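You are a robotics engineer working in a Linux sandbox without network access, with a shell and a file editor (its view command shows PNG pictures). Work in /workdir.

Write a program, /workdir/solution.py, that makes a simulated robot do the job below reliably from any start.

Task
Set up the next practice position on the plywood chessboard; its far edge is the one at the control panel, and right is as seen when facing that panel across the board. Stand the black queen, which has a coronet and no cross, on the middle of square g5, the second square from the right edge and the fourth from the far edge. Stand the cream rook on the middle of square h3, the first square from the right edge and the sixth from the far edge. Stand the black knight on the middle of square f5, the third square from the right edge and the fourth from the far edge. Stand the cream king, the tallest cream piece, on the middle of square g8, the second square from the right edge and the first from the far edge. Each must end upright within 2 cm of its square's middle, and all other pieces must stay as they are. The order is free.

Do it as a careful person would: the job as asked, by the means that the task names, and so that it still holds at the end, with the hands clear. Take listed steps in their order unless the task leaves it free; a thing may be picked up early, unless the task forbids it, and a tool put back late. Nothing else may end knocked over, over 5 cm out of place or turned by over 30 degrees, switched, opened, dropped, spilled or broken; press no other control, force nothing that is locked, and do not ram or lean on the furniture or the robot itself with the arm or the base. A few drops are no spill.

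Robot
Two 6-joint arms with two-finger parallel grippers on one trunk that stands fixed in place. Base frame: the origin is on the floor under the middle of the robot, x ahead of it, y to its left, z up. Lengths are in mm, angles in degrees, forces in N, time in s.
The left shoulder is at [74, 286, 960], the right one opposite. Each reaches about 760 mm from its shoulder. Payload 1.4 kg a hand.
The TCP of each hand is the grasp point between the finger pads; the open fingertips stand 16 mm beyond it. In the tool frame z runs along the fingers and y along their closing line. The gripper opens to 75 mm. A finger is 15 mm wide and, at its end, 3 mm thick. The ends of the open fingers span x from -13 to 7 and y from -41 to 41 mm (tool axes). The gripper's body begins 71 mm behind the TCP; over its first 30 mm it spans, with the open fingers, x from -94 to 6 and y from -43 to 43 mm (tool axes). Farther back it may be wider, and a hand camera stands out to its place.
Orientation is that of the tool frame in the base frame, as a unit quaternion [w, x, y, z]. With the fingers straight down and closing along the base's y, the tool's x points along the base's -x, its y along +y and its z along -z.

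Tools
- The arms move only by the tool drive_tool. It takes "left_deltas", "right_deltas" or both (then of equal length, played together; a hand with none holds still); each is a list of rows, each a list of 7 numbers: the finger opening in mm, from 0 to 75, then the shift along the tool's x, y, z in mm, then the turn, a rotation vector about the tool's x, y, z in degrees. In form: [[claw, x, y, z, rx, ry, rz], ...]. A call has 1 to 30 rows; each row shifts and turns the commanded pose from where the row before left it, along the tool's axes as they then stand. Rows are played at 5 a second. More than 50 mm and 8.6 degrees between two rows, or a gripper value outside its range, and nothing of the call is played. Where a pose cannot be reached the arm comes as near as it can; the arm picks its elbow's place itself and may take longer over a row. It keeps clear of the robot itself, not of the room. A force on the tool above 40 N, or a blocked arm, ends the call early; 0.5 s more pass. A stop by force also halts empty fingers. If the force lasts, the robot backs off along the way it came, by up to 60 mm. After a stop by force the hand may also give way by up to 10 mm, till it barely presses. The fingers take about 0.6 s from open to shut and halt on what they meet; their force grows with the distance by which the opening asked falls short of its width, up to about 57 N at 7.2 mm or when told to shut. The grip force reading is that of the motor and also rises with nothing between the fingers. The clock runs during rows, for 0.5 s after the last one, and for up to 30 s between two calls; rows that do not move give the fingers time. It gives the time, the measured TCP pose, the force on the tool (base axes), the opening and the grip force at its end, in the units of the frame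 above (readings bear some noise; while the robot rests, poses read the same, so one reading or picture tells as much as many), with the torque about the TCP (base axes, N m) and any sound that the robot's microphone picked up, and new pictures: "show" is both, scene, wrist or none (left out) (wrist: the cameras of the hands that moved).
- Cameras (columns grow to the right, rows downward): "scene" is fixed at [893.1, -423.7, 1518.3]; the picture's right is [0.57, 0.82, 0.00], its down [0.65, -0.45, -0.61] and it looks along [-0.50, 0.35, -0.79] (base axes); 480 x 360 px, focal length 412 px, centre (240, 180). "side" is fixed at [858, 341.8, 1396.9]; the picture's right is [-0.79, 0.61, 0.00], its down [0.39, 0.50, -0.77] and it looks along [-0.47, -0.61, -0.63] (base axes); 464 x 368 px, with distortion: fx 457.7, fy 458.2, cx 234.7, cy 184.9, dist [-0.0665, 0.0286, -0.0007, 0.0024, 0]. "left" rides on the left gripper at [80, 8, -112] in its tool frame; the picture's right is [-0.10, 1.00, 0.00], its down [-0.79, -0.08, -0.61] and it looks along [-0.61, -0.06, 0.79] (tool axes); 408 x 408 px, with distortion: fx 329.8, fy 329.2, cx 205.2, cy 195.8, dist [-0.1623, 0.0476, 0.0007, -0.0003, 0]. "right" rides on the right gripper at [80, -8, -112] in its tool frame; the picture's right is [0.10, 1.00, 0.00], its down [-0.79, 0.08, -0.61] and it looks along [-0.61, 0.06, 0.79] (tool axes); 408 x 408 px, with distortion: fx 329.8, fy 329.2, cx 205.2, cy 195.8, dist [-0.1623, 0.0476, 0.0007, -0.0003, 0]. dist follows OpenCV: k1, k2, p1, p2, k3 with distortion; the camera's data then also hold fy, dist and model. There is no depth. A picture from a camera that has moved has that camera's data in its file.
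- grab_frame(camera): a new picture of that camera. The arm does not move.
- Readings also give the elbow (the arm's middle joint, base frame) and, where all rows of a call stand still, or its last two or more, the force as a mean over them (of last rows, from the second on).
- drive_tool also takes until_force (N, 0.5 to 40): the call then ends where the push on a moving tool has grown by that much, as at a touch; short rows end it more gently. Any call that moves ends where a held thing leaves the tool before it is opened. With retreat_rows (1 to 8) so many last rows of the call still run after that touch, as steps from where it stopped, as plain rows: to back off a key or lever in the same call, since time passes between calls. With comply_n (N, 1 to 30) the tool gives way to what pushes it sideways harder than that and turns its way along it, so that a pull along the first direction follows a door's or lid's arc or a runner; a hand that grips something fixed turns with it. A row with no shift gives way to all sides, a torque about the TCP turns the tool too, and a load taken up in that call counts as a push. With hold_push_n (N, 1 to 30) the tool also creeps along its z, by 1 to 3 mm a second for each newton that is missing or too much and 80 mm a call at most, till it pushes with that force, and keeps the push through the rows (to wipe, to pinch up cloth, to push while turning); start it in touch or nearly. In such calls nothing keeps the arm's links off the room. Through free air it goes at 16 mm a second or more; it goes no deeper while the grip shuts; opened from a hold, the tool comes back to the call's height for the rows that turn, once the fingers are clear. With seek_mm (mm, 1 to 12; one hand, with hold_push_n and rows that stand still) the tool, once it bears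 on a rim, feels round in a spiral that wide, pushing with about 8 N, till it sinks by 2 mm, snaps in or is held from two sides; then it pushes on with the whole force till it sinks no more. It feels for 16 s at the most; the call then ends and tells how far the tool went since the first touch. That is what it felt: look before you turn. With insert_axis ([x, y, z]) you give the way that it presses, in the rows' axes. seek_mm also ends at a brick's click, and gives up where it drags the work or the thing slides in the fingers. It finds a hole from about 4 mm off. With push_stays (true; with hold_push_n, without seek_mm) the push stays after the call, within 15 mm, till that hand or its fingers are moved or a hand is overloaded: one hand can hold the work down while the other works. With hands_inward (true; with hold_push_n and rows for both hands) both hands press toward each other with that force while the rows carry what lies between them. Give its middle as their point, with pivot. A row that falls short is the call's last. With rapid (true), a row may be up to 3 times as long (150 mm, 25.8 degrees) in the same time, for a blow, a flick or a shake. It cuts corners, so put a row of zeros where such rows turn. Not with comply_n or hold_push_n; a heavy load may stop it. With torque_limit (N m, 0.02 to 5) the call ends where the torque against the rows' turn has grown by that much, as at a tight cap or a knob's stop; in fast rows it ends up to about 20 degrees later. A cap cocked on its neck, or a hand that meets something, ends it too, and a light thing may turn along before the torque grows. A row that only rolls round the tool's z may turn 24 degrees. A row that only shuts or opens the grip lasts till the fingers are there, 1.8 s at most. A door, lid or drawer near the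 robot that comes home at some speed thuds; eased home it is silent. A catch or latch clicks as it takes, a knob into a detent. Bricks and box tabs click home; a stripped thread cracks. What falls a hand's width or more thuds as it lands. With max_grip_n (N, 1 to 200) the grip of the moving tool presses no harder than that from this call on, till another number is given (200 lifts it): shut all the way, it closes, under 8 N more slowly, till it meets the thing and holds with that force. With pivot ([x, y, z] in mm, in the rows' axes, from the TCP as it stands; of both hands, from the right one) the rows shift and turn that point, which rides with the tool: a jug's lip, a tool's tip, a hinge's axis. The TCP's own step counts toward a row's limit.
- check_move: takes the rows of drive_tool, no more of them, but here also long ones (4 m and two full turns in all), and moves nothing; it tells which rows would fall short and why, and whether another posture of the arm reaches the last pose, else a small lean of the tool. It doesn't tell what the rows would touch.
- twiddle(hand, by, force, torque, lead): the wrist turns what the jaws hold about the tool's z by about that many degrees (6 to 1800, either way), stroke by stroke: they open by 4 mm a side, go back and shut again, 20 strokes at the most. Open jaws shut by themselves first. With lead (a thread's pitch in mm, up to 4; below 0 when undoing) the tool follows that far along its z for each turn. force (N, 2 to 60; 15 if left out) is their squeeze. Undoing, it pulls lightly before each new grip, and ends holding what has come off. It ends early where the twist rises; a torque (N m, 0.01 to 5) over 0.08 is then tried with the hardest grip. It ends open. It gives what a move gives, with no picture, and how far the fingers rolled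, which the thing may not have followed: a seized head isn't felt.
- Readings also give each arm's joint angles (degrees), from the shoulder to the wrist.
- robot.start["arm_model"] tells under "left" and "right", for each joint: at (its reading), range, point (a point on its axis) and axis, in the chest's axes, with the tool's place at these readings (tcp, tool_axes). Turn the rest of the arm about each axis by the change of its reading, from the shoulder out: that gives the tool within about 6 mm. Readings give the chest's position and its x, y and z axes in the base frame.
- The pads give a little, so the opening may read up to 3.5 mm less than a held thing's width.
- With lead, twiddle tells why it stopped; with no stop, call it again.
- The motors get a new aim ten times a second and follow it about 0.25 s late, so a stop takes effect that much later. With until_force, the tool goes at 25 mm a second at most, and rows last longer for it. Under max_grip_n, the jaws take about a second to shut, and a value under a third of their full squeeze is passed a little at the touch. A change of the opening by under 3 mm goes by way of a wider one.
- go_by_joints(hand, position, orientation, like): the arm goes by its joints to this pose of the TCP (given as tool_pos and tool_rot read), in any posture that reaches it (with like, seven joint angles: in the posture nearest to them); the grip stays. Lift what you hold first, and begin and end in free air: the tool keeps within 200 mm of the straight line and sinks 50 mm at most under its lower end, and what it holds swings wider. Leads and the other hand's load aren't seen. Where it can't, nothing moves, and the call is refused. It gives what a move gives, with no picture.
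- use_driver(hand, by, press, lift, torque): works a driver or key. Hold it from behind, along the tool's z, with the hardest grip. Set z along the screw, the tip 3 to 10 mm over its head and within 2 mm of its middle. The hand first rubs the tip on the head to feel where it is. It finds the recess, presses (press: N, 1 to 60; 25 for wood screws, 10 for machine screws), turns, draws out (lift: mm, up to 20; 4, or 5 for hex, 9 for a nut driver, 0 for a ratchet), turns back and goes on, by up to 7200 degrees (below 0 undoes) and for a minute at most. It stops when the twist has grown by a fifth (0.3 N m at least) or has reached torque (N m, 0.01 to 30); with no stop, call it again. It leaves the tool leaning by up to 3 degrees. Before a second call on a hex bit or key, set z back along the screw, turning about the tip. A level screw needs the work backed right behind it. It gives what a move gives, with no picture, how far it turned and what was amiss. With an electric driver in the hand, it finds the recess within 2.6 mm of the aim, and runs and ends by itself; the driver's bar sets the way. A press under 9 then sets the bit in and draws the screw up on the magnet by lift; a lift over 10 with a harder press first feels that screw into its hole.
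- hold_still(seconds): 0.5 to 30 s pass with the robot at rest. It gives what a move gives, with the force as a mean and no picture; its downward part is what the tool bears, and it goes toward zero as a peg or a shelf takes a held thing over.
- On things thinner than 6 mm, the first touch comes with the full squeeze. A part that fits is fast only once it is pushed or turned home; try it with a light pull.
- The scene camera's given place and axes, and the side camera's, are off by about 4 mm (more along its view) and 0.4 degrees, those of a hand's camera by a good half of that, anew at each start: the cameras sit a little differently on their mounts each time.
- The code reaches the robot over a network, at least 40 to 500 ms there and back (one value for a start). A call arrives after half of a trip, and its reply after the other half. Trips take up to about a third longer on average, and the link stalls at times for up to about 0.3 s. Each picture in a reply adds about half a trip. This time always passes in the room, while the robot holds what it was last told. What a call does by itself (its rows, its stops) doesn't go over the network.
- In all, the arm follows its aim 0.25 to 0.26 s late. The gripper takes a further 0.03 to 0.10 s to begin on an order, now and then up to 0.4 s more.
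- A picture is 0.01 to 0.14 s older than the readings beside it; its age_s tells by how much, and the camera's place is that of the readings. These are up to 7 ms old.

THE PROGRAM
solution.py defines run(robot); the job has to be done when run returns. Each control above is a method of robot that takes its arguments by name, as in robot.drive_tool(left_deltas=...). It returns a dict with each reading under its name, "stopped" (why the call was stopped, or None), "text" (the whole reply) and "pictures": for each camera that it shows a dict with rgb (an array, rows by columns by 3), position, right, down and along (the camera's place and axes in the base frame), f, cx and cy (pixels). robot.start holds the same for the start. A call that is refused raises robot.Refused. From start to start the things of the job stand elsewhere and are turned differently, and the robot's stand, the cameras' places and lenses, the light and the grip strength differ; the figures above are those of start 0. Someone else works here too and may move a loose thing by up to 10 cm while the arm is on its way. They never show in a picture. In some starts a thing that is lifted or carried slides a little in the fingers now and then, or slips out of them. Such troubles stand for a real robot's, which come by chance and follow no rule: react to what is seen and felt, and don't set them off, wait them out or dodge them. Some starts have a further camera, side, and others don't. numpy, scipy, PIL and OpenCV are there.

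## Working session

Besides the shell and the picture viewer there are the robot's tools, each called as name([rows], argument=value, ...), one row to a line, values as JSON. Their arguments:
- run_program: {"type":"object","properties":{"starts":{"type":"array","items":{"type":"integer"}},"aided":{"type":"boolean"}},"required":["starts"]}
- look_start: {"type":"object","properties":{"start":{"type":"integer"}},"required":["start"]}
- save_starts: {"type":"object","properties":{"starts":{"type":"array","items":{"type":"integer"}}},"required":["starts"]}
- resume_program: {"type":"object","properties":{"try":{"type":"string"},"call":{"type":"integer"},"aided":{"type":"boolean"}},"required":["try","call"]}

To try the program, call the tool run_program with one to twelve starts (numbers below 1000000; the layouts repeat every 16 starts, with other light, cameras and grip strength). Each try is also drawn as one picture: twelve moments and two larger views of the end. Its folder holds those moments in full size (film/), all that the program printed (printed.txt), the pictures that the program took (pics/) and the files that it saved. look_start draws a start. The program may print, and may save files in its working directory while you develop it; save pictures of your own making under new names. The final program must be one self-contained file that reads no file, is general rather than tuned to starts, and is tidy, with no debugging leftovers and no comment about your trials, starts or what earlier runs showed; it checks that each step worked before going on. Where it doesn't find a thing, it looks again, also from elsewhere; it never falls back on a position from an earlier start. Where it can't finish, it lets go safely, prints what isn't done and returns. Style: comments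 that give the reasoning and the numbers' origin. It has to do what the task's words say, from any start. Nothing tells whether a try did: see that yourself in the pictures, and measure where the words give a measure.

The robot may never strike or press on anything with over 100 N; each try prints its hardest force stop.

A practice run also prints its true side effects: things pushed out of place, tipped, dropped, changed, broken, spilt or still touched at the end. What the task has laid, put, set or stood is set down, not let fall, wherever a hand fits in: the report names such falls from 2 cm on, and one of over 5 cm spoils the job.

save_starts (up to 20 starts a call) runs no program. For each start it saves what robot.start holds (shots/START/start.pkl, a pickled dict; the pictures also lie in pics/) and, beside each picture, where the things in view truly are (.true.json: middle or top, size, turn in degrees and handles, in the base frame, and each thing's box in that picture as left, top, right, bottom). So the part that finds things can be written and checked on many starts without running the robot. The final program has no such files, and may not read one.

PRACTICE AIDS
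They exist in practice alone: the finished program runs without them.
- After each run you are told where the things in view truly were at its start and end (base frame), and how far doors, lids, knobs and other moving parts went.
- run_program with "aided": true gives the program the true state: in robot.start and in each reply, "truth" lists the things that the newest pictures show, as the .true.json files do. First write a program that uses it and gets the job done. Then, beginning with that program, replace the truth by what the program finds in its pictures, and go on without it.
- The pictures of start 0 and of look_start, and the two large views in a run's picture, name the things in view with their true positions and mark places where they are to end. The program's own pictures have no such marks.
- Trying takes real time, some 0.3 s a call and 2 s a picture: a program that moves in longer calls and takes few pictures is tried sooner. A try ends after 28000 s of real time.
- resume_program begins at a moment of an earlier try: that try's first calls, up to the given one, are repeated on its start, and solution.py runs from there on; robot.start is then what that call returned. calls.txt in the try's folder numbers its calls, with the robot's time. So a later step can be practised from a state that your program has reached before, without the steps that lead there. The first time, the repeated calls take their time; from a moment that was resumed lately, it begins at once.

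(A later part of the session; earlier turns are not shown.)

```bash
cd /workdir && cat parts/30_hand.py
```

```text
# ---------------------------------------------------------------- the hand's shape

# Sections of a finger as (tool z, lowest tool x, thickness). The side that faces
# the camera is flat at x = 7; the rest was triangulated in the hand's pictures.
FINGER = [(16, -8, 3), (0, -13, 5), (-12, -20, 7), (-35, -40, 16), (-54, -65, 24), (-74, -94, 24)]
FINGER_FLAT = 7.0
WIDE_OPEN = 75.0


def hand_solids(width):
    """Fingers, gripper body and wrist in the tool frame, each as eight corners."""
    solids = []
    for side in (-1, 1):
        rings = [np.array([(x, side * y, z) for x in (low, FINGER_FLAT) for y in (width / 2, width / 2 + thick)])
                 for z, low, thick in FINGER]
        solids += [np.r_[a, b] for a, b in zip(rings, rings[1:])]
    rack = max(45.0, width / 2 + 24)
    return solids + [box_corners((-94, -rack, -101), (7, rack, -62)), box_corners((-78, -34, -135), (-10, 34, -101)),
                     box_corners((-118, -40, -270), (-8, 40, -135))]


def camera_solids(mount):
    """The hand camera's 22 mm cube behind its lens, and its stalk to the wrist."""
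    cube = mount.apply(box_corners((-11, -11, -22), (11, 11, 0)))
    section = box_corners((0, -4, -4), (0, 4, 4))[:4]
    return [cube, np.r_[section + cube.mean(0), section + (-10, mount.p[1], -125)]]


def skin(solids):
    """Points on the faces of eight-cornered solids, closer together on small ones."""
    points = []
    for solid in solids:
        corners = solid.reshape(2, 2, 2, 3)
        lengths = np.array([np.linalg.norm(np.diff(corners, axis=k), axis=-1).max() for k in range(3)])
        counts = np.ceil(lengths / np.clip(np.median(lengths) / 4, 5, 20)).astype(int) + 1
        shares = [np.c_[np.linspace(1, 0, n), np.linspace(0, 1, n)] for n in counts]
        outer = np.ones(counts, bool)
        outer[1:-1, 1:-1, 1:-1] = False
        points.append(np.einsum("ia,jb,kc,abcd->ijkd", *shares, corners)[outer])
    return np.concatenate(points)


def hand_pose(place, yaw, tilt):
    """Fingers tilted forward from straight down, toward the heading `yaw`, and
    closing along a level line. The camera then trails under the wrist."""
    return Pose(place, about_z(yaw) @ turn([0, -np.radians(tilt), 0]) @ np.diag([-1.0, 1, -1]))


def tool_reading(reply, hand):
    return Pose(reply[f"{hand}_tool_pos"], Rotation.from_quat(np.roll(reply[f"{hand}_tool_rot"], -1)).as_matrix())


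def robot_solids(reply):
    """Both hands and forearms in the base frame, as far as they can hide the board."""
    solids = []
    for hand in ("left", "right"):
        tool = tool_reading(reply, hand)
        solids += [tool.apply(solid) for solid in hand_solids(reply[f"{hand}_width"])]
        solids.append(tool.apply(box_corners((-10, -20, -135), (100, 20, -100))))
        joints = (tool.apply(np.array([-60.0, 0, -190])), np.array(reply[f"{hand}_elbow"]))
        solids.append(np.concatenate([box_corners(joint - 65, joint + 65) for joint in joints]))
    return solids


# ---------------------------------------------------------------- the arm

def stacked(poses):
    return np.array([pose.p for pose in poses]), np.array([pose.R for pose in poses])


class Kinematics:
    """One arm's given joint model in the board frame, for many poses at once."""

    def __init__(self, start, hand, from_base):
        model = start["arm_model"][hand]
        chest = from_base @ Pose(start["chest position"], np.transpose(start["chest axes"]))
        lengths = np.linalg.norm(model["axis"], axis=1)
        self.joints = np.flatnonzero(lengths > 0.5)  # the list holds one dummy
        self.rest = np.array(model["at"])[self.joints]
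        self.points = chest.apply(np.array(model["point"])[self.joints])
        self.axes = np.array(model["axis"])[self.joints] / lengths[self.joints, None] @ chest.R.T
        self.tool = chest @ Pose(model["tcp"], np.transpose(model["tool_axes"]))
        # Room for corrections: 5 degrees at every stop. The model's arm is straight
        # with the elbow at 14 degrees; 34 keeps 8 mm of reach in hand.
        self.low, self.high = (np.array(model["range"])[self.joints] + (5, -5)).T
        self.low[2] = 34.0

    def forward(self, angles):
        """Places, axes and Jacobians (twist per radian) for rows of joint angles."""
        R, shift = np.tile(np.eye(3), (len(angles), 1, 1)), np.zeros((len(angles), 3))
        points, axes = [], []
        for point, axis, by in zip(self.points, self.axes, np.radians(angles - self.rest).T):
            points.append(R @ point + shift)
            axes.append(R @ axis)
            K = cross_matrix(axis)
            R = R @ (np.eye(3) + np.sin(by)[:, None, None] * K + (1 - np.cos(by))[:, None, None] * (K @ K))
            shift = points[-1] - R @ point
        place, points, axes = R @ self.tool.p + shift, np.stack(points, 2), np.stack(axes, 2)
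        return place, R @ self.tool.R, np.concatenate([axes, np.cross(axes, place[..., None] - points, axis=1)], 1)

    def poses(self, angles):
        return [Pose(p, R) for p, R in zip(*self.forward(np.array(angles))[:2])]

    def inverse(self, places, axes):
        """Joint angles for poses, and the degrees to spare (negative: out of reach)."""
        angles = np.tile(self.rest, (len(places), 1))
        weight = np.r_[[200.0] * 3, [1.0] * 3]  # a radian counts as 200 mm
        for _ in range(14):
            place, R, slope = self.forward(angles)
            miss = np.c_[np.cross(R, axes, axis=1).sum(2) / 2, places - place] * weight
            slope = slope * weight[:, None]
            across = slope.transpose(0, 2, 1)
            step = np.degrees(np.linalg.solve(across @ slope + 100 * np.eye(6), across @ miss[..., None]))[..., 0]
            angles = angles + step / np.maximum(1, np.abs(step).max(1, keepdims=True) / 20)
            angles = angles.clip(self.low - 15, self.high + 15)
        return angles, np.minimum(angles - self.low, self.high - angles).min(1) - np.linalg.norm(miss, axis=1)


class HandError:
    """The twist from the hand as read to the true hand, learnt from pictures.

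    A Gaussian process: linear terms for a hand that sits askew, joints that are
    off or sag, and a board that is off, plus a small term that is local to a posture."""

    def __init__(self, kinematics):
        self.kinematics = kinematics
        self.angles, self.terms = np.zeros((0, 6)), np.zeros((0, 20))
        self.twists, self.noise = np.zeros(0), np.zeros((0, 0))

    def linear_terms(self, angles):
        """Effect of each term at one standard deviation. The hand's figures follow
        from the stated 2 to 6 degrees, the board's from the fixed cameras' errors."""
        terms = []
        for place, R, slope in zip(*self.kinematics.forward(angles)):
            reach = np.linalg.norm((place - self.kinematics.points[0])[:2]) / 600
            terms.append(np.c_[np.kron(np.eye(2), R) @ spread(3.5, 4) ** 0.5, slope * np.radians(0.5),
                               slope[:, 1:3] * np.radians(0.5) * reach, lever(place) @ spread(0.6, 7) ** 0.5])
        return np.concatenate(terms)

    @staticmethod
    def local_term(a, b):
        return np.kron(np.exp(-(((a[:, None] - b) / 15) ** 2).sum(2) / 2), spread(0.25, 1.5))

    def predict(self, angles):
        """Twists for rows of joint angles, and the covariance of the last."""
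        terms = self.linear_terms(angles)
        known = self.terms @ self.terms.T + self.local_term(self.angles, self.angles) + self.noise
        shared = terms @ self.terms.T + self.local_term(angles, self.angles)
        share = np.linalg.solve(known, shared.T).T
        prior = terms[-6:] @ terms[-6:].T + self.local_term(angles[-1:], angles[-1:])
        return (share @ self.twists).reshape(-1, 6), prior - share[-6:] @ shared[-6:].T

    def learn(self, angles, twist, covariance):
        self.angles, self.terms = np.r_[self.angles, angles], np.r_[self.terms, self.linear_terms(angles)]
        self.twists, self.noise = np.r_[self.twists, twist], block_diag(self.noise, covariance + spread(0.12, 0.7))


# Degrees by which friction keeps each joint behind its aim, from the joint
# readings after slow moves both ways. The shoulder's share is 10 mm at the hand.
FRICTION = np.array([0.2, 0.9, 0.35, 0.35, 0.35, 0.4])


class Arm:
    """Drives one hand to true poses in the board frame."""

    def __init__(self, robot, hand, board, reply):
        self.robot, self.hand, self.from_base = robot, hand, board.inverse()
        self.kinematics = Kinematics(robot.start, hand, self.from_base)
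        self.error = HandError(self.kinematics)
        self.mount = tool_reading(robot.start, hand).inverse() @ Camera(robot.start["pictures"][hand]).pose
        self.take(reply)
        self.aim = self.angles  # the joint angles last commanded, which the rows start from
        self.sag = np.zeros(6)  # how far each joint hangs under its aim, friction aside
        self.opening = self.width
        self.skin = functools.cache(lambda opening: skin(hand_solids(opening) + camera_solids(self.mount)))

    def take(self, reply):
        self.reply, self.width = reply, reply[f"{self.hand}_width"]
        self.read = self.from_base @ tool_reading(reply, self.hand)
        self.angles = np.array(reply[f"{self.hand}_joint angles"])[self.kinematics.joints]
        self.estimate()

    def estimate(self):
        self.pose = self.read.nudged(self.error.predict(self.angles[None])[0][0])

    def photograph(self):
        """A picture from the resting hand, at its true pose; the hand's error is learnt."""
        for _ in range(4):
            # A picture is up to 0.14 s older than its pose, so the hand must have stopped swinging.
            camera, before = Camera(self.robot.grab_frame(camera=self.hand)["pictures"][self.hand]), self.read
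            self.read = self.from_base @ camera.pose @ self.mount.inverse()
            note("swing", by=round(np.linalg.norm(self.read.p - before.p), 1))
            if np.linalg.norm(self.read.p - before.p) < 2.0:
                break
            self.take(self.robot.hold_still(seconds=0.5))
        self.estimate()
        camera = camera.at(self.pose @ self.mount)
        to_camera = lever(camera.pose.p - self.pose.p)
        doubt = 2 * to_camera @ (self.error.predict(self.angles[None])[1] + spread(0.2, 1.2)) @ to_camera.T
        score, twist, gained = register(camera, doubt, 30000 if np.trace(doubt[3:, 3:]) > 150 else 3000)
        self.sure = score > 7  # fewer holes than this can match by chance
        if self.sure:
            camera = camera.at(camera.pose.nudged(twist))
            self.pose = camera.pose @ self.mount.inverse()
            covariance = np.linalg.inv(to_camera.T @ (gained + np.linalg.inv(4 * doubt)) @ to_camera)
            self.error.learn(self.angles[None], self.read.twist_to(self.pose), covariance)
        note("locate", score=score, twist=twist, doubt=doubt)
        return camera

    def solve(self, places, axes):
        """Joint angles for true poses and the degrees to spare, given the present error."""
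        return self.kinematics.inverse(places + self.read.p - self.pose.p, axes @ self.pose.R.T @ self.read.R)

    def spare(self, poses):
        return self.solve(*stacked(poses))[1] if poses else np.zeros(0)

    def follow(self, poses, **options):
        """Move through true poses, one to a row."""
        twists = self.error.predict(self.solve(*stacked(poses))[0])[0]
        readings = [pose.nudged(-twist) for pose, twist in zip(poses, twists)]
        path = self.kinematics.inverse(*stacked(readings))[0]
        self.turn_joints(path, **options)
        # Single moves scatter and may end on the board, so each teaches only a little.
        self.sag += np.clip(0.1 * (path[-1] - self.angles), -0.05, 0.05)
        note("followed", miss=poses[-1].p - self.pose.p, dq=(path[-1] - self.angles), sag=self.sag.round(2).tolist())

    def turn_joints(self, path, **options):
        """Each joint's aim leads it by its friction, in the sense in which it is to turn.

        Slack is taken up four times as fast as the joint is to move. A joint that
        needs more lead than usual keeps half of the excess, so it gets there in time."""
        lead, aims = np.clip(self.aim - self.angles - self.sag, -2 * FRICTION, 2 * FRICTION), []
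        for angles, by in zip(path, np.diff([self.angles, *path], axis=0)):
            most = np.abs(by) * np.where(lead * np.sign(by) > FRICTION, 0.5, 4)
            lead = lead + np.clip(FRICTION * np.sign(by) - lead, -most, most)
            aims.append(angles + self.sag + lead)
        self.play(aims, **options)

    def play(self, aims, **options):
        """Play joint aims as rows. After a stop the robot drops its aim, so do we."""
        poses = self.kinematics.poses([self.aim, *aims])
        poses = poses[:1] + [pose for a, b in zip(poses, poses[1:]) for pose in a.line_to(b, 45, 8)]
        steps = [a.inverse() @ b for a, b in zip(poses, poses[1:])]
        rows = [[float(v) for v in (self.opening, *step.p, *np.degrees(turn_vector(step.R)))] for step in steps]
        self.aim = aims[-1]
        for i in range(0, len(rows), 30):
            self.take(self.robot.drive_tool(**{f"{self.hand}_deltas": rows[i:i + 30]}, **options))
            note("play", arm=self)
            if self.reply["stopped"] or "out of reach" in self.reply["text"]:
                self.aim = self.angles
                raise Trouble(f"the move was cut short: {self.reply['stopped'] or 'out of reach'}")

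    def anchor(self):
        """Rows add to an aim that the robot does not tell; setting it outright makes it known."""
        aim = self.from_base.inverse() @ self.kinematics.poses([self.aim])[0]
        quaternion = np.roll(Rotation.from_matrix(aim.R).as_quat(), 1).tolist()
        with contextlib.suppress(self.robot.Refused):  # then nothing has moved, and the old aim serves
            self.take(self.robot.go_by_joints(hand=self.hand, position=aim.p.tolist(), orientation=quaternion,
                                              like=self.reply[f"{self.hand}_joint angles"]))

    def settle(self, target, tolerance):
        """Work off what a move has left over. Returns what is still missing, in mm.

        The shoulder only moves in jerks of several mm, so the other joints do most
        of this, even if that leaves the hand a degree or two askew."""
        weight = np.r_[[80.0] * 3, [1.0] * 3]  # a degree of the hand counts as 1.4 mm
        effort = np.diag([0.5, 3, 0.5, 0.5, 0.5, 0.5]) ** 2  # and a degree of each joint as so many
        for _ in range(5):
            miss = self.pose.twist_to(target)
            if np.linalg.norm(miss[3:]) < tolerance:
                break
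            slope = np.radians(self.kinematics.forward(self.angles[None])[2][0]) * weight[:, None]
            by = np.linalg.solve(slope.T @ slope + effort, slope.T @ (miss * weight))
            self.turn_joints(self.angles + np.outer([0.4, 0.7, 0.9], by))
            note("settled", by=by, miss=target.p - self.pose.p)
        return np.linalg.norm(target.p - self.pose.p)

    def grip(self, opening, **options):
        self.opening = opening
        self.play([self.aim] * 3, **options)
```

```bash
cd /workdir && cat parts/40_plan.py
```

```text
# ---------------------------------------------------------------- planning

TALLEST = 86.0  # the king
BESIDE = 80.0  # a drink can on the table reaches 79 mm above the board
FAR = 30.0  # clearances beyond this are all alike
CELL = 2.5


def build_distances(kind, cell=1.5):
    """Distance to a piece on a grid in its own frame, as (lowest corner, cell, grid)."""
    low = np.array([-17 - FAR, -17 - FAR, -FAR])
    x, y, z = np.meshgrid(*[np.arange(a, b, cell) for a, b in zip(low, -low + UP * TALLEST)], indexing="ij")
    inside = np.hypot(x, y) <= np.interp(z, *zip(*PROFILES[kind]), left=-1, right=-1)
    if kind == "knight":
        heights, *edges = zip(*HORSE)
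        back, front, half = (np.interp(z, heights, edge, left=0, right=0) for edge in edges)
        inside |= (back < x) & (x < front) & (np.abs(y) < half)
    return low, cell, np.maximum(ndimage.distance_transform_edt(~inside, cell) - cell / 3, 0).astype(np.float32)


DISTANCES = {kind: build_distances(kind) for kind in PROFILES}


def piece_distance(piece, points):
    low, cell, grid = DISTANCES[piece.kind]
    index = (piece.pose.inverse().apply(points) - low) / cell
    return ndimage.map_coordinates(grid, np.moveaxis(index, -1, 0), order=1, cval=FAR)


def panel_distance(x, y, z):
    return np.sqrt(sum(np.maximum(a - v, v - b).clip(0) ** 2 for v, a, b in zip((x, y, z), *PANEL.tolist())))


class Obstacles:
    """Distance to the pieces and the panel, on a grid. What stands beside the
    deck is not mapped, so all the space there counts as taken up to BESIDE."""

    LOW, HIGH = np.array([-470.0, -470, -5]), np.array([300.0, 420, 320])

    def __init__(self, pieces):
        lines = [np.arange(a, b, CELL, dtype=np.float32) for a, b in zip(self.LOW, self.HIGH)]
        x, y, z = np.meshgrid(*lines, indexing="ij", sparse=True)
        beside = np.hypot((HALF_DECK - np.maximum(np.abs(x), np.abs(y))).clip(0), (z - BESIDE).clip(0))
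        self.grid = np.minimum(beside, panel_distance(x, y, z)).clip(0, FAR)
        for piece in pieces:
            points = piece.points().reshape(-1, 3)
            low, high = (np.rint((end - self.LOW) / CELL).astype(int).clip(0)
                         for end in (points.min(0) - FAR, points.max(0) + FAR))
            window = tuple(map(slice, low, high))
            cells = np.stack(np.meshgrid(*[line[w] for line, w in zip(lines, window)], indexing="ij"), -1)
            self.grid[window] = np.minimum(self.grid[window], piece_distance(piece, cells))

    def clearance(self, points, places):
        """Least distance of a rigid set of points, shifted to each of some places."""
        reach = points + places.min(0)
        points = points[(reach[:, 2] < TALLEST + FAR) | (reach[:, 1] < PANEL[1, 1] + FAR)]
        strides = np.array(self.grid.strides) // self.grid.itemsize
        # Cells are counted from the first place, so that its own rounding does not add.
        cells = np.unique(np.rint((points + places[0] - self.LOW) / CELL).astype(int) @ strides)
        shifts = np.rint((places - places[0]) / CELL).astype(int) @ strides
        return self.grid.take(shifts[:, None] + cells, mode="clip").min(1, initial=FAR)


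def headroom(points, pose):
    """Clearance of the hand over all that can stand on the board, and from the panel."""
    points = pose.apply(points)
    return min(points[:, 2].min() - TALLEST, panel_distance(*points.T).min())


def risk(clearance):
    """Cost of passing this close. The hand is known to 2 or 3 mm and held to 3 to 5."""
    return np.where(clearance < 3.5, np.inf, np.exp((12 - clearance) / 3))


# Heights at which the pads close, each with a cost. The lower grip is the surer;
# the higher keeps the trailing camera farther from the other pieces.
GRIP_HEIGHTS = {"queen": [(52, 0), (60, 0.5)], "king": [(55, 0), (63, 0.5)],
                "rook": [(43, 0), (48, 0.5)], "knight": [(40, 0), (46, 0.5)]}
FINGER_GAP = 10.0  # between a pad and the piece while the fingers pass it
YAWS = np.arange(-70.0, 91, 10)
LIFTS = np.arange(15.0, 106, 15)


class Stand:
    """A way for the open hand to stand round a piece, and its way in from above."""

    def __init__(self, place, yaw, tilt, opening):
        self.yaw, self.tilt, self.opening = yaw, tilt, opening
        self.pose = hand_pose(place, yaw, tilt)
        self.cost, self.hover, self.clearance = np.inf, None, 0.0


def grasp_at(piece, yaw, tilt, height):
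    """The hand centred on, and wide enough for, all that the fingers reach down to."""
    points, closing = piece.points().reshape(-1, 3), about_z(yaw)[:, 1]
    across = (points[points[:, 2] > height - 20] - piece.pose.p) @ closing
    place = piece.pose.p + UP * height + closing * (across.max() + across.min()) / 2
    return Stand(place, yaw, tilt, round(np.ptp(across) + 2 * FINGER_GAP))


def rate_stands(arm, stands, obstacles):
    """Those of some stands that can be reached on a straight way from above
    everything. Far out the arm cannot rise straight up, so the way may slant back."""
    spare = np.minimum(*(arm.spare([stand.pose.shifted(UP * lift) for stand in stands]) for lift in (0, LIFTS[0])))
    reachable = {stand: degrees for stand, degrees in zip(stands, spare) if degrees > 0}
    ways = []
    for stand, degrees in reachable.items():
        # A nearly straight arm holds its height poorly.
        strain = 2 * np.exp(-degrees / 8) + (stand.yaw / 110) ** 2
        points = arm.skin(stand.opening) @ stand.pose.R.T
        lowest = stand.pose.p[2] + points[:, 2].min()
        for slant in (0.0, 0.35, 0.8):
            way = (UP - slant * about_z(stand.yaw)[:, 0]) * (TALLEST + 22 - lowest)
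            places = stand.pose.p + np.linspace(0, 1, 16)[:, None] * way
            clearance = min(obstacles.clearance(points, places).min(), lowest - 4)
            if np.isfinite(risk(clearance)):
                ways.append((risk(clearance) + 0.2 * slant + strain, stand, stand.pose.shifted(way), clearance))
    for (cost, stand, hover, clearance), spare in zip(ways, arm.spare([way[2] for way in ways])):
        if spare > 0 and cost < stand.cost:
            stand.cost, stand.hover, stand.clearance = cost, hover, clearance
    return [stand for stand in reachable if stand.hover]


def grasp_flaws(arm, grasp, piece, others):
    """Cost of others hiding the piece's foot from the hand camera, and of
    missing a knight's flat cheeks."""
    eye = (grasp.pose @ arm.mount).p
    axis = piece.pose.p + np.linspace(2, 30, 5)[:, None] * UP
    rays = eye + (axis[:, None] - eye) * np.linspace(0, 1, 30)[:, None]
    hidden = np.min([piece_distance(other, rays).min(1) for other in others] + [[FAR] * 5], 0) < 6
    askew = piece.pose.R[:, 0] @ grasp.pose.R[:, 1] if piece.kind == "knight" else 0.0
    return 1.5 * hidden.mean() + 7 * askew ** 2


def plan_carry(arm, piece, obstacles, grasp, stands):
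    """The cheapest way to carry a held piece to one of some stands: (cost, poses, stand).

    A shortest path over heading, lift and place. Height costs, since a piece that
    comes loose just over the board stays standing; so it goes round others if it can."""
    held = (grasp.pose.inverse() @ piece.pose).apply(SLABS[piece.kind].reshape(-1, 3))
    points = np.r_[arm.skin(grasp.opening - 2 * FINGER_GAP), held]
    start, step, height = grasp.pose.p, 3 * CELL, grasp.pose.p[2]
    span = 4 * np.rint((np.sort([start, stands[0].pose.p], 0) + [[-80], [80]] - start) / (4 * step))
    lines = [start[k] + step * np.arange(span[0, k], span[1, k] + 1) for k in range(2)]
    spots = np.stack(np.meshgrid(height + LIFTS, *lines, indexing="ij"), -1)[..., [1, 2, 0]]
    shape = (len(YAWS), *spots.shape[:3])

    def carrying(place, yaw):
        """Each 10 mm of lift takes about a degree more of tilt to stay within reach."""
        return hand_pose(place, yaw, grasp.tilt + (place[2] - height - LIFTS[0]) / 10)

    # Reach changes smoothly, so it is solved for every fourth place and spread.
    coarse = spots[:, ::4, ::4]
    cost = np.full(shape, np.inf)
    for k, yaw in enumerate(YAWS):
        axes = np.array([carrying(level[0, 0], yaw).R for level in spots])
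        spare = arm.solve(coarse.reshape(-1, 3), axes.repeat(coarse[0].size // 3, 0))[1].reshape(coarse.shape[:3])
        for level, lift in enumerate(LIFTS):
            ok = ndimage.map_coordinates(spare[level], np.indices(shape[2:]) / 4, order=1, mode="nearest") > -2
            if ok.any():
                clearance = obstacles.clearance(points @ axes[level].T, spots[level][ok])
                # Past the field's edge a loose piece would land on the step.
                off_edge = np.abs(spots[level][ok][:, :2]).max(1) > HALF_FIELD - 8
                cost[k, level][ok] = 1 + min((lift / 25) ** 2, lift / 10) + off_edge + risk(clearance - 2)
    number = np.arange(cost.size).reshape(shape)
    edges = []
    for move, length in (((1, 0, 0, 0), 8), ((0, 1, 0, 0), 15), ((0, 0, 1, 0), step), ((0, 0, 0, 1), step),
                         ((0, 0, 1, 1), 1.41 * step), ((0, 0, 1, -1), 1.41 * step)):
        a, b = (number[tuple(slice(max(0, sign * m), n + min(0, sign * m)) for m, n in zip(move, shape))].ravel()
                for sign in (1, -1))
        weight = (cost.flat[a] + cost.flat[b]) * length / 300  # 150 mm of free way cost 1
        edges.append(np.c_[a, b, weight][np.isfinite(weight)])
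    a, b, weight = np.concatenate(edges).T

    def node(stand):
        i, j = (np.abs(lines[k] - stand.pose.p[k]).argmin() for k in range(2))
        return number[np.abs(YAWS - stand.yaw).argmin(), 0, i, j]

    graph = sparse.csr_matrix((weight, (a.astype(int), b.astype(int))), (cost.size,) * 2)
    totals, before = dijkstra(graph, False, node(grasp), return_predecessors=True)
    stand = min(stands, key=lambda s: totals[node(s)] + s.cost)
    nodes = [node(stand)]
    while before[nodes[-1]] >= 0:
        nodes.append(before[nodes[-1]])
    k, *cell = np.unravel_index(nodes[::-1], shape)
    track = np.c_[spots[tuple(cell)], YAWS[k]]
    track[-1, :2] = stand.pose.p[:2]
    track[1:-1] = (track[:-2] + 2 * track[1:-1] + track[2:]) / 4
    return totals[node(stand)] + stand.cost, [carrying(row[:3], row[3]) for row in track], stand


def way_back(arm, load, others, path):
    """A path just travelled, reversed, as far as the first place with room to set the load down."""
    obstacles, held = Obstacles(others), arm.pose.inverse() @ load.pose
    points = np.r_[arm.skin(round(arm.width) + 12), held.apply(SLABS[load.kind].reshape(-1, 3))]
    for count, pose in enumerate(path[::-1], 1):
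        foot = (pose @ held).p
        places = pose.p - np.linspace(0, foot[2], 8)[:, None] * UP
        if np.abs(foot[:2]).max() < HALF_FIELD - 12 and obstacles.clearance(points @ pose.R.T, places).min() > 5:
            break
    return path[::-1][:count]


Plan = collections.namedtuple("Plan", "cost piece goal grasp path stand")


def plan_move(arm, piece, others, goal):
    """Choose the grasp, the path and the set-down for one piece; the cost is
    infinite if there is no way. The piece stays upright only if the hand keeps
    its tilt, so one tilt has to reach both ends. Farther out takes more tilt."""
    obstacles = Obstacles(others)
    near = [other for other in others if np.linalg.norm(other.pose.p - piece.pose.p) < 150]
    options = []
    for height, extra in GRIP_HEIGHTS[piece.kind]:
        found = []
        for tilt in range(12, 67, 3):
            grasps = rate_stands(arm, [grasp_at(piece, yaw, tilt, height) for yaw in YAWS], obstacles)
            if not grasps:
                continue
            for grasp in grasps:
                grasp.cost += grasp_flaws(arm, grasp, piece, near) + extra + tilt / 10
            grasp = min(grasps, key=lambda stand: stand.cost)
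            stands = rate_stands(arm, [Stand(goal + UP * height, yaw, tilt, grasp.opening) for yaw in YAWS], obstacles)
            if stands:
                found.append((grasp.cost + min(stand.cost for stand in stands), grasp, stands))
            if len(found) == 5:
                break
        options += found
    best = Plan(np.inf, piece, goal, None, None, None)
    for least, grasp, stands in sorted(options, key=lambda option: option[0]):
        if least + 5 < best.cost:  # not worth searching for a gain smaller than a long carry's cost
            cost, path, stand = plan_carry(arm, piece, obstacles, grasp, stands)
            if grasp.cost + cost < best.cost:
                best = Plan(grasp.cost + cost, piece, goal, grasp, path, stand)
    return best
```

```bash
cd /workdir && cat parts/50_work.py
```

```text
# ---------------------------------------------------------------- the work

GRIP_FORCE = 25.0  # N; a piece weighs well under 1 N, and a harder squeeze can pop a round one out
EMPTY = 5.0  # a narrower grip holds nothing; the thinnest neck is 8 mm
IN_PLACE = 12.0  # of the 20 mm allowed; the rest covers the measurement
ROUNDS = 14  # four moves, a last check, and room to repeat each twice
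# Place to look at, heading and height of the hand, from as many sides as the arm
# reaches. From the higher ones a tall piece on rank 8 has the deck behind its top.
LOOKS = [((-160, -150), 0, 180), ((-130, -170), -40, 135), ((-30, -170), -30, 135), ((-30, -170), -30, 200),
         ((-30, -170), 30, 200), ((-40, -100), -20, 135), ((-30, -40), 40, 135), ((-120, 60), 60, 135),
         ((-130, 90), 25, 135), ((-140, 80), -15, 135), ((-30, 60), 20, 135)]
REST = hand_pose((-260, -40, 160), 10, 35)  # over the right edge, well within reach and above everything


def goal_of(job):
    return np.array([MIDDLES[job[3] - 1], MIDDLES[job[4] - 1], 0.0])


class Changed(Trouble):
    """A picture disagrees with the map."""


def alike(pieces, others):
    """Whether two maps agree on everything within reach."""
    return all(any(np.linalg.norm(piece.pose.p - other.pose.p) < 5 for other in b)
               for a, b in ((pieces, others), (others, pieces)) for piece in a if piece.pose.p[0] < WITHIN_REACH - 5)


def part_hands(robot, reply, apart):
    """Slide both hands sideways, to `apart` mm from the robot's middle. Returns the reply."""
    rows = {}
    for hand, side in (("left", 1), ("right", -1)):
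        pose = tool_reading(reply, hand)
        shift = np.array([0, side * apart - pose.p[1], 0]) @ pose.R / 10
        rows[f"{hand}_deltas"] = [[WIDE_OPEN, *shift.tolist(), 0, 0, 0]] * 10
    return robot.drive_tool(**rows)


class Worker:
    """Keeps a map of the pieces and moves one at a time."""

    def __init__(self, robot):
        self.robot, self.pieces, self.views = robot, [], []
        self.load = self.held = None  # the piece in the hand, and its pose in the tool frame
        self.trail = []  # the poses through which it has been carried
        self.false_alarms = set()
        reply = robot.start
        # In front of its own shoulder a hand is out of the other's way; farther out it hides less.
        for apart in (280, 360, 440):
            reply = part_hands(robot, reply, apart)
            cameras = {name: Camera(robot.grab_frame(camera=name)["pictures"][name])
                       for name in robot.start["pictures"] if name not in ("left", "right")}
            score, board = max((find_board(camera) for camera in cameras.values()), key=lambda fit: fit[0])
            if score > BOARD_SEEN:
                break
        else:
            raise Trouble("the board was not found")
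        self.arm = Arm(robot, "right" if board.p[1] < 0 else "left", board, reply)
        self.fixed = {}
        for name, camera in cameras.items():
            camera = camera.at(board.inverse() @ camera.pose)
            score, twist, _ = register(camera, spread(0.6, 8), 9000)  # the stated errors and the board's
            if score > BOARD_SEEN:
                self.fixed[name] = camera.pose.nudged(twist)

    # ------------------------------------------------------------ looking

    def hand_view(self):
        arm = self.arm
        camera = arm.photograph()
        self.follow_load()
        # The margin covers the camera's mounting error of 2 to 3 mm.
        fingers = camera.covered_by([arm.pose.apply(solid) for solid in hand_solids(arm.width)[:-2]], 8)
        view = View(camera, fingers, self.pieces)
        note("view", view=view, work=self, name="hand")
        return view

    def fixed_views(self):
        views = []
        for name, pose in self.fixed.items():
            camera = Camera(self.robot.grab_frame(camera=name)["pictures"][name]).at(pose)
            solids = [self.arm.from_base.apply(solid) for solid in robot_solids(self.arm.reply)]
            views.append(View(camera, camera.covered_by(solids + [box_corners(*PANEL)], 6), self.pieces))
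            note("view", view=views[-1], work=self, name=name)
        return views

    def viewpoint(self, place, yaw, height):
        """The steepest reachable pose that shows a place just beyond the fingertips."""
        arm, poses = self.arm, []
        for tilt in range(8, 50, 3):
            camera = hand_pose(UP * height, yaw, tilt) @ arm.mount
            ray = camera.R @ (0, -0.2, 1)
            seen = camera.p + ray * (25 - camera.p[2]) / ray[2]  # at half the height of a piece
            poses.append(hand_pose(np.r_[place - seen[:2], height], yaw, tilt))
        return next((pose for pose, spare in zip(poses, arm.spare(poses))
                     if spare > 2 and headroom(arm.skin(WIDE_OPEN), pose) > 20), None)

    def travel(self, target):
        """Move the empty hand above everything; by way of its rest if the straight way fails."""
        arm = self.arm
        points = arm.skin(round(max(arm.opening, arm.width)))
        least = min(15, headroom(points, arm.pose) - 2)
        for via in ([], [REST]):
            stops = [arm.pose, *via, target]
            path = [pose for a, b in zip(stops, stops[1:]) for pose in a.line_to(b, 28)]
            if arm.spare(path).min() > -4 and min(headroom(points, pose) for pose in path) > least:
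                return arm.follow(path)
        raise Trouble("no free way for the hand")

    def survey(self):
        """Map the pieces from all round. If one of the four is missing, or one was
        moved between the pictures, do it again from somewhat different places."""
        self.arm.opening = WIDE_OPEN
        for turned, raised in ((0, 0), (10, 25), (-10, 50)):
            views = []
            for place, yaw, height in LOOKS:
                pose = self.viewpoint(place, yaw + turned, height + raised)
                if pose:
                    self.travel(pose)
                    if not views:
                        self.arm.anchor()
                    view = self.hand_view()
                    views += [view] if self.arm.sure else []
            self.views = views + self.fixed_views()
            self.pieces = map_pieces(self.pieces, self.views)
            note("map", work=self)
            moved = any(surprise(self.pieces, self.views[i:i + 3]) for i in range(len(self.views) - 2))
            note("windows", found=[(i, f) for i in range(len(self.views) - 2) for f in [surprise(self.pieces, self.views[i:i + 3])] if f] if moved else [])
            if not moved and all(self.find(job) for job in JOBS):
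                break

    def alarm(self, news):
        """Stop if the board is no longer as the plan has it, unless a survey has shown that it only looks so."""
        if news and news not in self.false_alarms:
            raise Changed(news)

    def find(self, job):
        """The piece of a job. Of several that might be it, the one least like any other kind."""
        def certainty(piece):
            others = self.others(piece)
            rivals = [rival for rival in variants(piece) if rival.kind != piece.kind]
            return likeness(piece, others, self.views) - max(likeness(rival, others, self.views) for rival in rivals)

        found = [piece for piece in self.pieces if (piece.colour, piece.kind) == job[:2] and piece.pose.p[0] < WITHIN_REACH]
        return max(found, key=certainty) if len(found) > 1 else next(iter(found), None)

    def others(self, piece):
        return [other for other in self.pieces if other is not piece]

    def replace(self, old, new):
        self.pieces = self.others(old) + [new]
        return new

    def done(self, job):
        piece = self.find(job)
        return bool(piece) and np.linalg.norm(piece.pose.p - goal_of(job)) < IN_PLACE

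    # ------------------------------------------------------------ moving a piece

    def hold(self, piece):
        """From now on the load rides with the hand as this piece does."""
        self.load = self.replace(self.load, piece)
        self.held = self.arm.pose.inverse() @ piece.pose

    def follow_load(self):
        if self.load:
            self.hold(self.load.at(self.arm.pose @ self.held))

    def measure(self, piece, views, axes=np.eye(3)[:2], headings=(0,)):
        """The piece where some views show it, if that fits clearly better than where it is expected."""
        others = self.others(piece)
        gain, area = support(piece, others, views)
        trials = [piece.at(piece.pose.nudged(np.radians([0, 0, by, 0, 0, 0]))) for by in headings]
        found = max((slide_to_fit(trial, others, views, 20, axes) for trial in trials), key=lambda fit: fit[0])[1]
        found = slide_to_fit(found, others, views, 3, axes)[1]
        better = support(found, others, views)[0] - gain
        note("measure", piece=piece, found=found, gain=gain, area=area, better=better, load=piece is self.load)
        return found if better > 40 + 0.08 * area else piece

    def confirm(self, piece, views):
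        """Make sure that the piece to be picked, and all round it, is still in its place."""
        self.alarm(surprise(self.pieces, views))
        gain, area = support(piece, self.others(piece), views)
        moved = np.linalg.norm(self.measure(piece, views).pose.p - piece.pose.p) > 5
        if area > 300 and (moved or gain < 0):
            self.alarm(f"the {piece} is no longer where it was")

    def pick(self, plan):
        arm, grasp, piece = self.arm, plan.grasp, plan.piece
        arm.opening = grasp.opening
        self.travel(grasp.hover)
        self.confirm(piece, [self.hand_view()] + self.fixed_views())
        # Look again just before the fingertips pass the piece's top, half way on, and at the end.
        rise = grasp.hover.p - grasp.pose.p
        share = min(1.0, (piece.height + 22 - grasp.pose.p[2]) / rise[2])
        for part, tolerance in ((share, 6), (share / 2, 6), (0, 3)):
            stop = grasp.pose.shifted(part * rise)
            arm.follow(arm.pose.line_to(stop, 9))
            self.confirm(piece, [self.hand_view()])
            miss = arm.settle(stop, tolerance)
            if miss > tolerance + 4:
                raise Trouble(f"the hand stays {miss:.0f} mm off its way to the {piece}")
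        note("at grasp", miss=miss, work=self)
        # A light touch first lets the piece turn and centre itself without springing out.
        arm.grip(0, max_grip_n=8)
        arm.grip(0, max_grip_n=GRIP_FORCE)
        note("gripped", work=self)
        if arm.width < EMPTY:
            raise Trouble(f"the fingers closed beside the {piece}")
        seated = self.measure(piece, [self.hand_view()], headings=range(0, 180, 15) if piece.kind == "knight" else (0,))
        if np.linalg.norm((seated.pose.p - arm.pose.p)[:2]) > 11:
            raise Trouble(f"the {piece} has squeezed out of the middle of the fingers")
        self.load, self.trail = piece, []
        self.hold(seated)

    def check_load(self, view):
        """Measure how far the load has slid in the fingers."""
        if self.arm.width < EMPTY:
            raise Trouble(f"the {self.load} has slipped out of the fingers")
        self.hold(self.measure(self.load, [view], np.array([self.load.pose.R[:, 2], self.arm.pose.R[:, 1]])))

    def move_load(self, path):
        """Follow a path with the load; if that has slid down, the hand goes so much higher."""
        slid = np.clip(self.arm.pose.p[2] - self.load.pose.p[2] - self.plan.grasp.pose.p[2], 0, 25)
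        path = [pose.shifted(UP * slid) for pose in path]
        self.arm.follow(self.arm.pose.line_to(path[0], 8) + path[1:])
        if path[-1].p[2] - self.arm.pose.p[2] > 6:
            self.arm.settle(path[-1], 5)

    def carry(self, plan):
        """Lift the load and carry it in legs of about 50 mm, with a look at it and the board after each."""
        ends = [0, *np.linspace(1, len(plan.path), len(plan.path) // 7 + 2).round().astype(int)]
        for begin, end in zip(ends, ends[1:]):
            self.move_load(plan.path[begin:end])
            self.trail = plan.path[:end]
            views = [self.hand_view()] + self.fixed_views()
            self.check_load(views[0])
            self.alarm(surprise(self.pieces, views))

    def lower(self):
        """Lower the load until it stands. The soft arm presses with under 1 N for
        each mm that it is sent too far, so 4 mm too far is gentle and sure."""
        arm = self.arm
        for _ in range(3):
            self.follow_load()
            arm.follow(arm.pose.line_to(arm.pose.shifted(-UP * (self.load.pose.p[2] + 4)), 4))
            view = self.hand_view()
            self.check_load(view)
            if self.load.pose.p[2] < 2.5:
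                break
        self.hold(self.measure(self.load, [view]))

    def put(self, plan):
        """Stand the load on its goal; lift it and try again if it lands over 7 mm off."""
        arm, stand = self.arm, plan.stand
        for _ in range(3):
            self.follow_load()
            above = Pose(plan.goal + UP * max(self.load.pose.p[2], 10) - stand.pose.R @ self.held.p, stand.pose.R)
            arm.follow(arm.pose.line_to(above, 5))
            self.lower()
            if np.linalg.norm((self.load.pose.p - plan.goal)[:2]) < 7:
                break
        self.release(stand.opening)
        arm.follow(arm.pose.line_to(stand.hover, 10))

    def release(self, opening):
        if self.load:
            heading = np.degrees(np.arctan2(self.load.pose.R[1, 0], self.load.pose.R[0, 0]))
            self.replace(self.load, self.load.at(Pose(self.load.pose.p, about_z(heading))).standing())
        self.load = None
        self.arm.grip(opening)

    # ------------------------------------------------------------ after trouble

    def set_down(self):
        """Stand a piece that is still held on the last place passed that has room."""
        if self.load and self.trail:
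            self.arm.grip(0)  # after a slip the fingers may still be closing
            self.check_load(self.hand_view())
            self.move_load(way_back(self.arm, self.load, self.others(self.load), self.trail))
            self.lower()

    def let_go(self):
        if self.arm.opening == 0:
            self.release(max(self.plan.grasp.opening, round(self.arm.width) + 12))

    def rise(self):
        """Take the hand straight up; far out it has to tilt to stay within reach."""
        arm = self.arm
        lift = 22 - headroom(arm.skin(round(arm.opening)), arm.pose)
        if lift > 7:
            tops = [arm.pose.nudged(np.r_[-arm.pose.R[:, 1] * np.radians(by), UP * (lift + 2.5 * by)])
                    for by in range(0, 25, 3)]
            arm.follow(arm.pose.line_to(tops[np.minimum(arm.spare(tops), 0).argmax()], 10))

    def attempt(self, step):
        """Run a step. Returns its trouble, which is printed, or None."""
        try:
            step()
        except (Trouble, self.robot.Refused) as trouble:
            print(f"Trouble: {trouble}")
            note("TROUBLE", why=trouble)
            return trouble

    # ------------------------------------------------------------ the whole job

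    def choose(self, jobs):
        """The next move. A piece set down can hinder its neighbour, so the jobs are
        planned in pairs, both ways round; what has no way yet waits for the rest."""
        def outlook(first, then):
            if then is None:
                return first.cost
            moved = first.piece.at(Pose(first.goal, about_z(first.stand.yaw - first.grasp.yaw) @ first.piece.pose.R))
            others = [other for other in self.others(first.piece) if other is not then.piece] + [moved]
            return first.cost + min(plan_move(self.arm, then.piece, others, then.goal).cost, 1000)

        for pair in (jobs[:2], jobs[2:]):
            plans = [plan_move(self.arm, piece, self.others(piece), goal_of(job)) for job in pair for piece in [self.find(job)]]
            orders = [(first, then) for first, then in itertools.permutations((plans + [None])[:2]) if first and first.grasp]
            if orders:
                return min(orders, key=lambda order: outlook(*order))[0] if len(orders) > 1 else orders[0][0]
        raise Trouble("no clear way for the hand to move " + " or ".join(f"the {job[0]} {job[1]}" for job in jobs))

    def move_next(self):
        jobs = [job for job in JOBS if self.find(job) and not self.done(job)]
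        self.plan = self.choose(jobs)
        note("plan", plan=self.plan)
        self.pick(self.plan)
        self.carry(self.plan)
        self.put(self.plan)
        self.false_alarms.clear()

    def work(self):
        """Survey and move in turn, so that every move is checked by the next survey."""
        trouble = None
        for left in range(ROUNDS, -1, -1):
            expected = self.pieces
            if self.attempt(self.survey):
                self.attempt(self.rise)
                continue
            if isinstance(trouble, Changed) and alike(expected, self.pieces):
                self.false_alarms.add(str(trouble))
            if not left or all(self.done(job) or not self.find(job) for job in JOBS):
                break
            trouble = self.attempt(self.move_next)
            if trouble:
                for step in (self.set_down, self.let_go, self.rise):
                    self.attempt(step)
        self.attempt(lambda: self.travel(REST))


def run(robot):
    try:
        worker = Worker(robot)
    except (Trouble, robot.Refused) as trouble:
        print(f"Nothing is done: {trouble}.")
        return
    worker.work()
    for job in JOBS:
        colour, kind, square = job[:3]
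        piece = worker.find(job)
        if worker.done(job):
            print(f"The {colour} {kind} stands on {square}, {np.linalg.norm(piece.pose.p - goal_of(job)):.0f} mm from its middle.")
        else:
            print(f"Not done: the {colour} {kind} " + (f"is not on {square}." if piece else "was not found standing within reach."))
```

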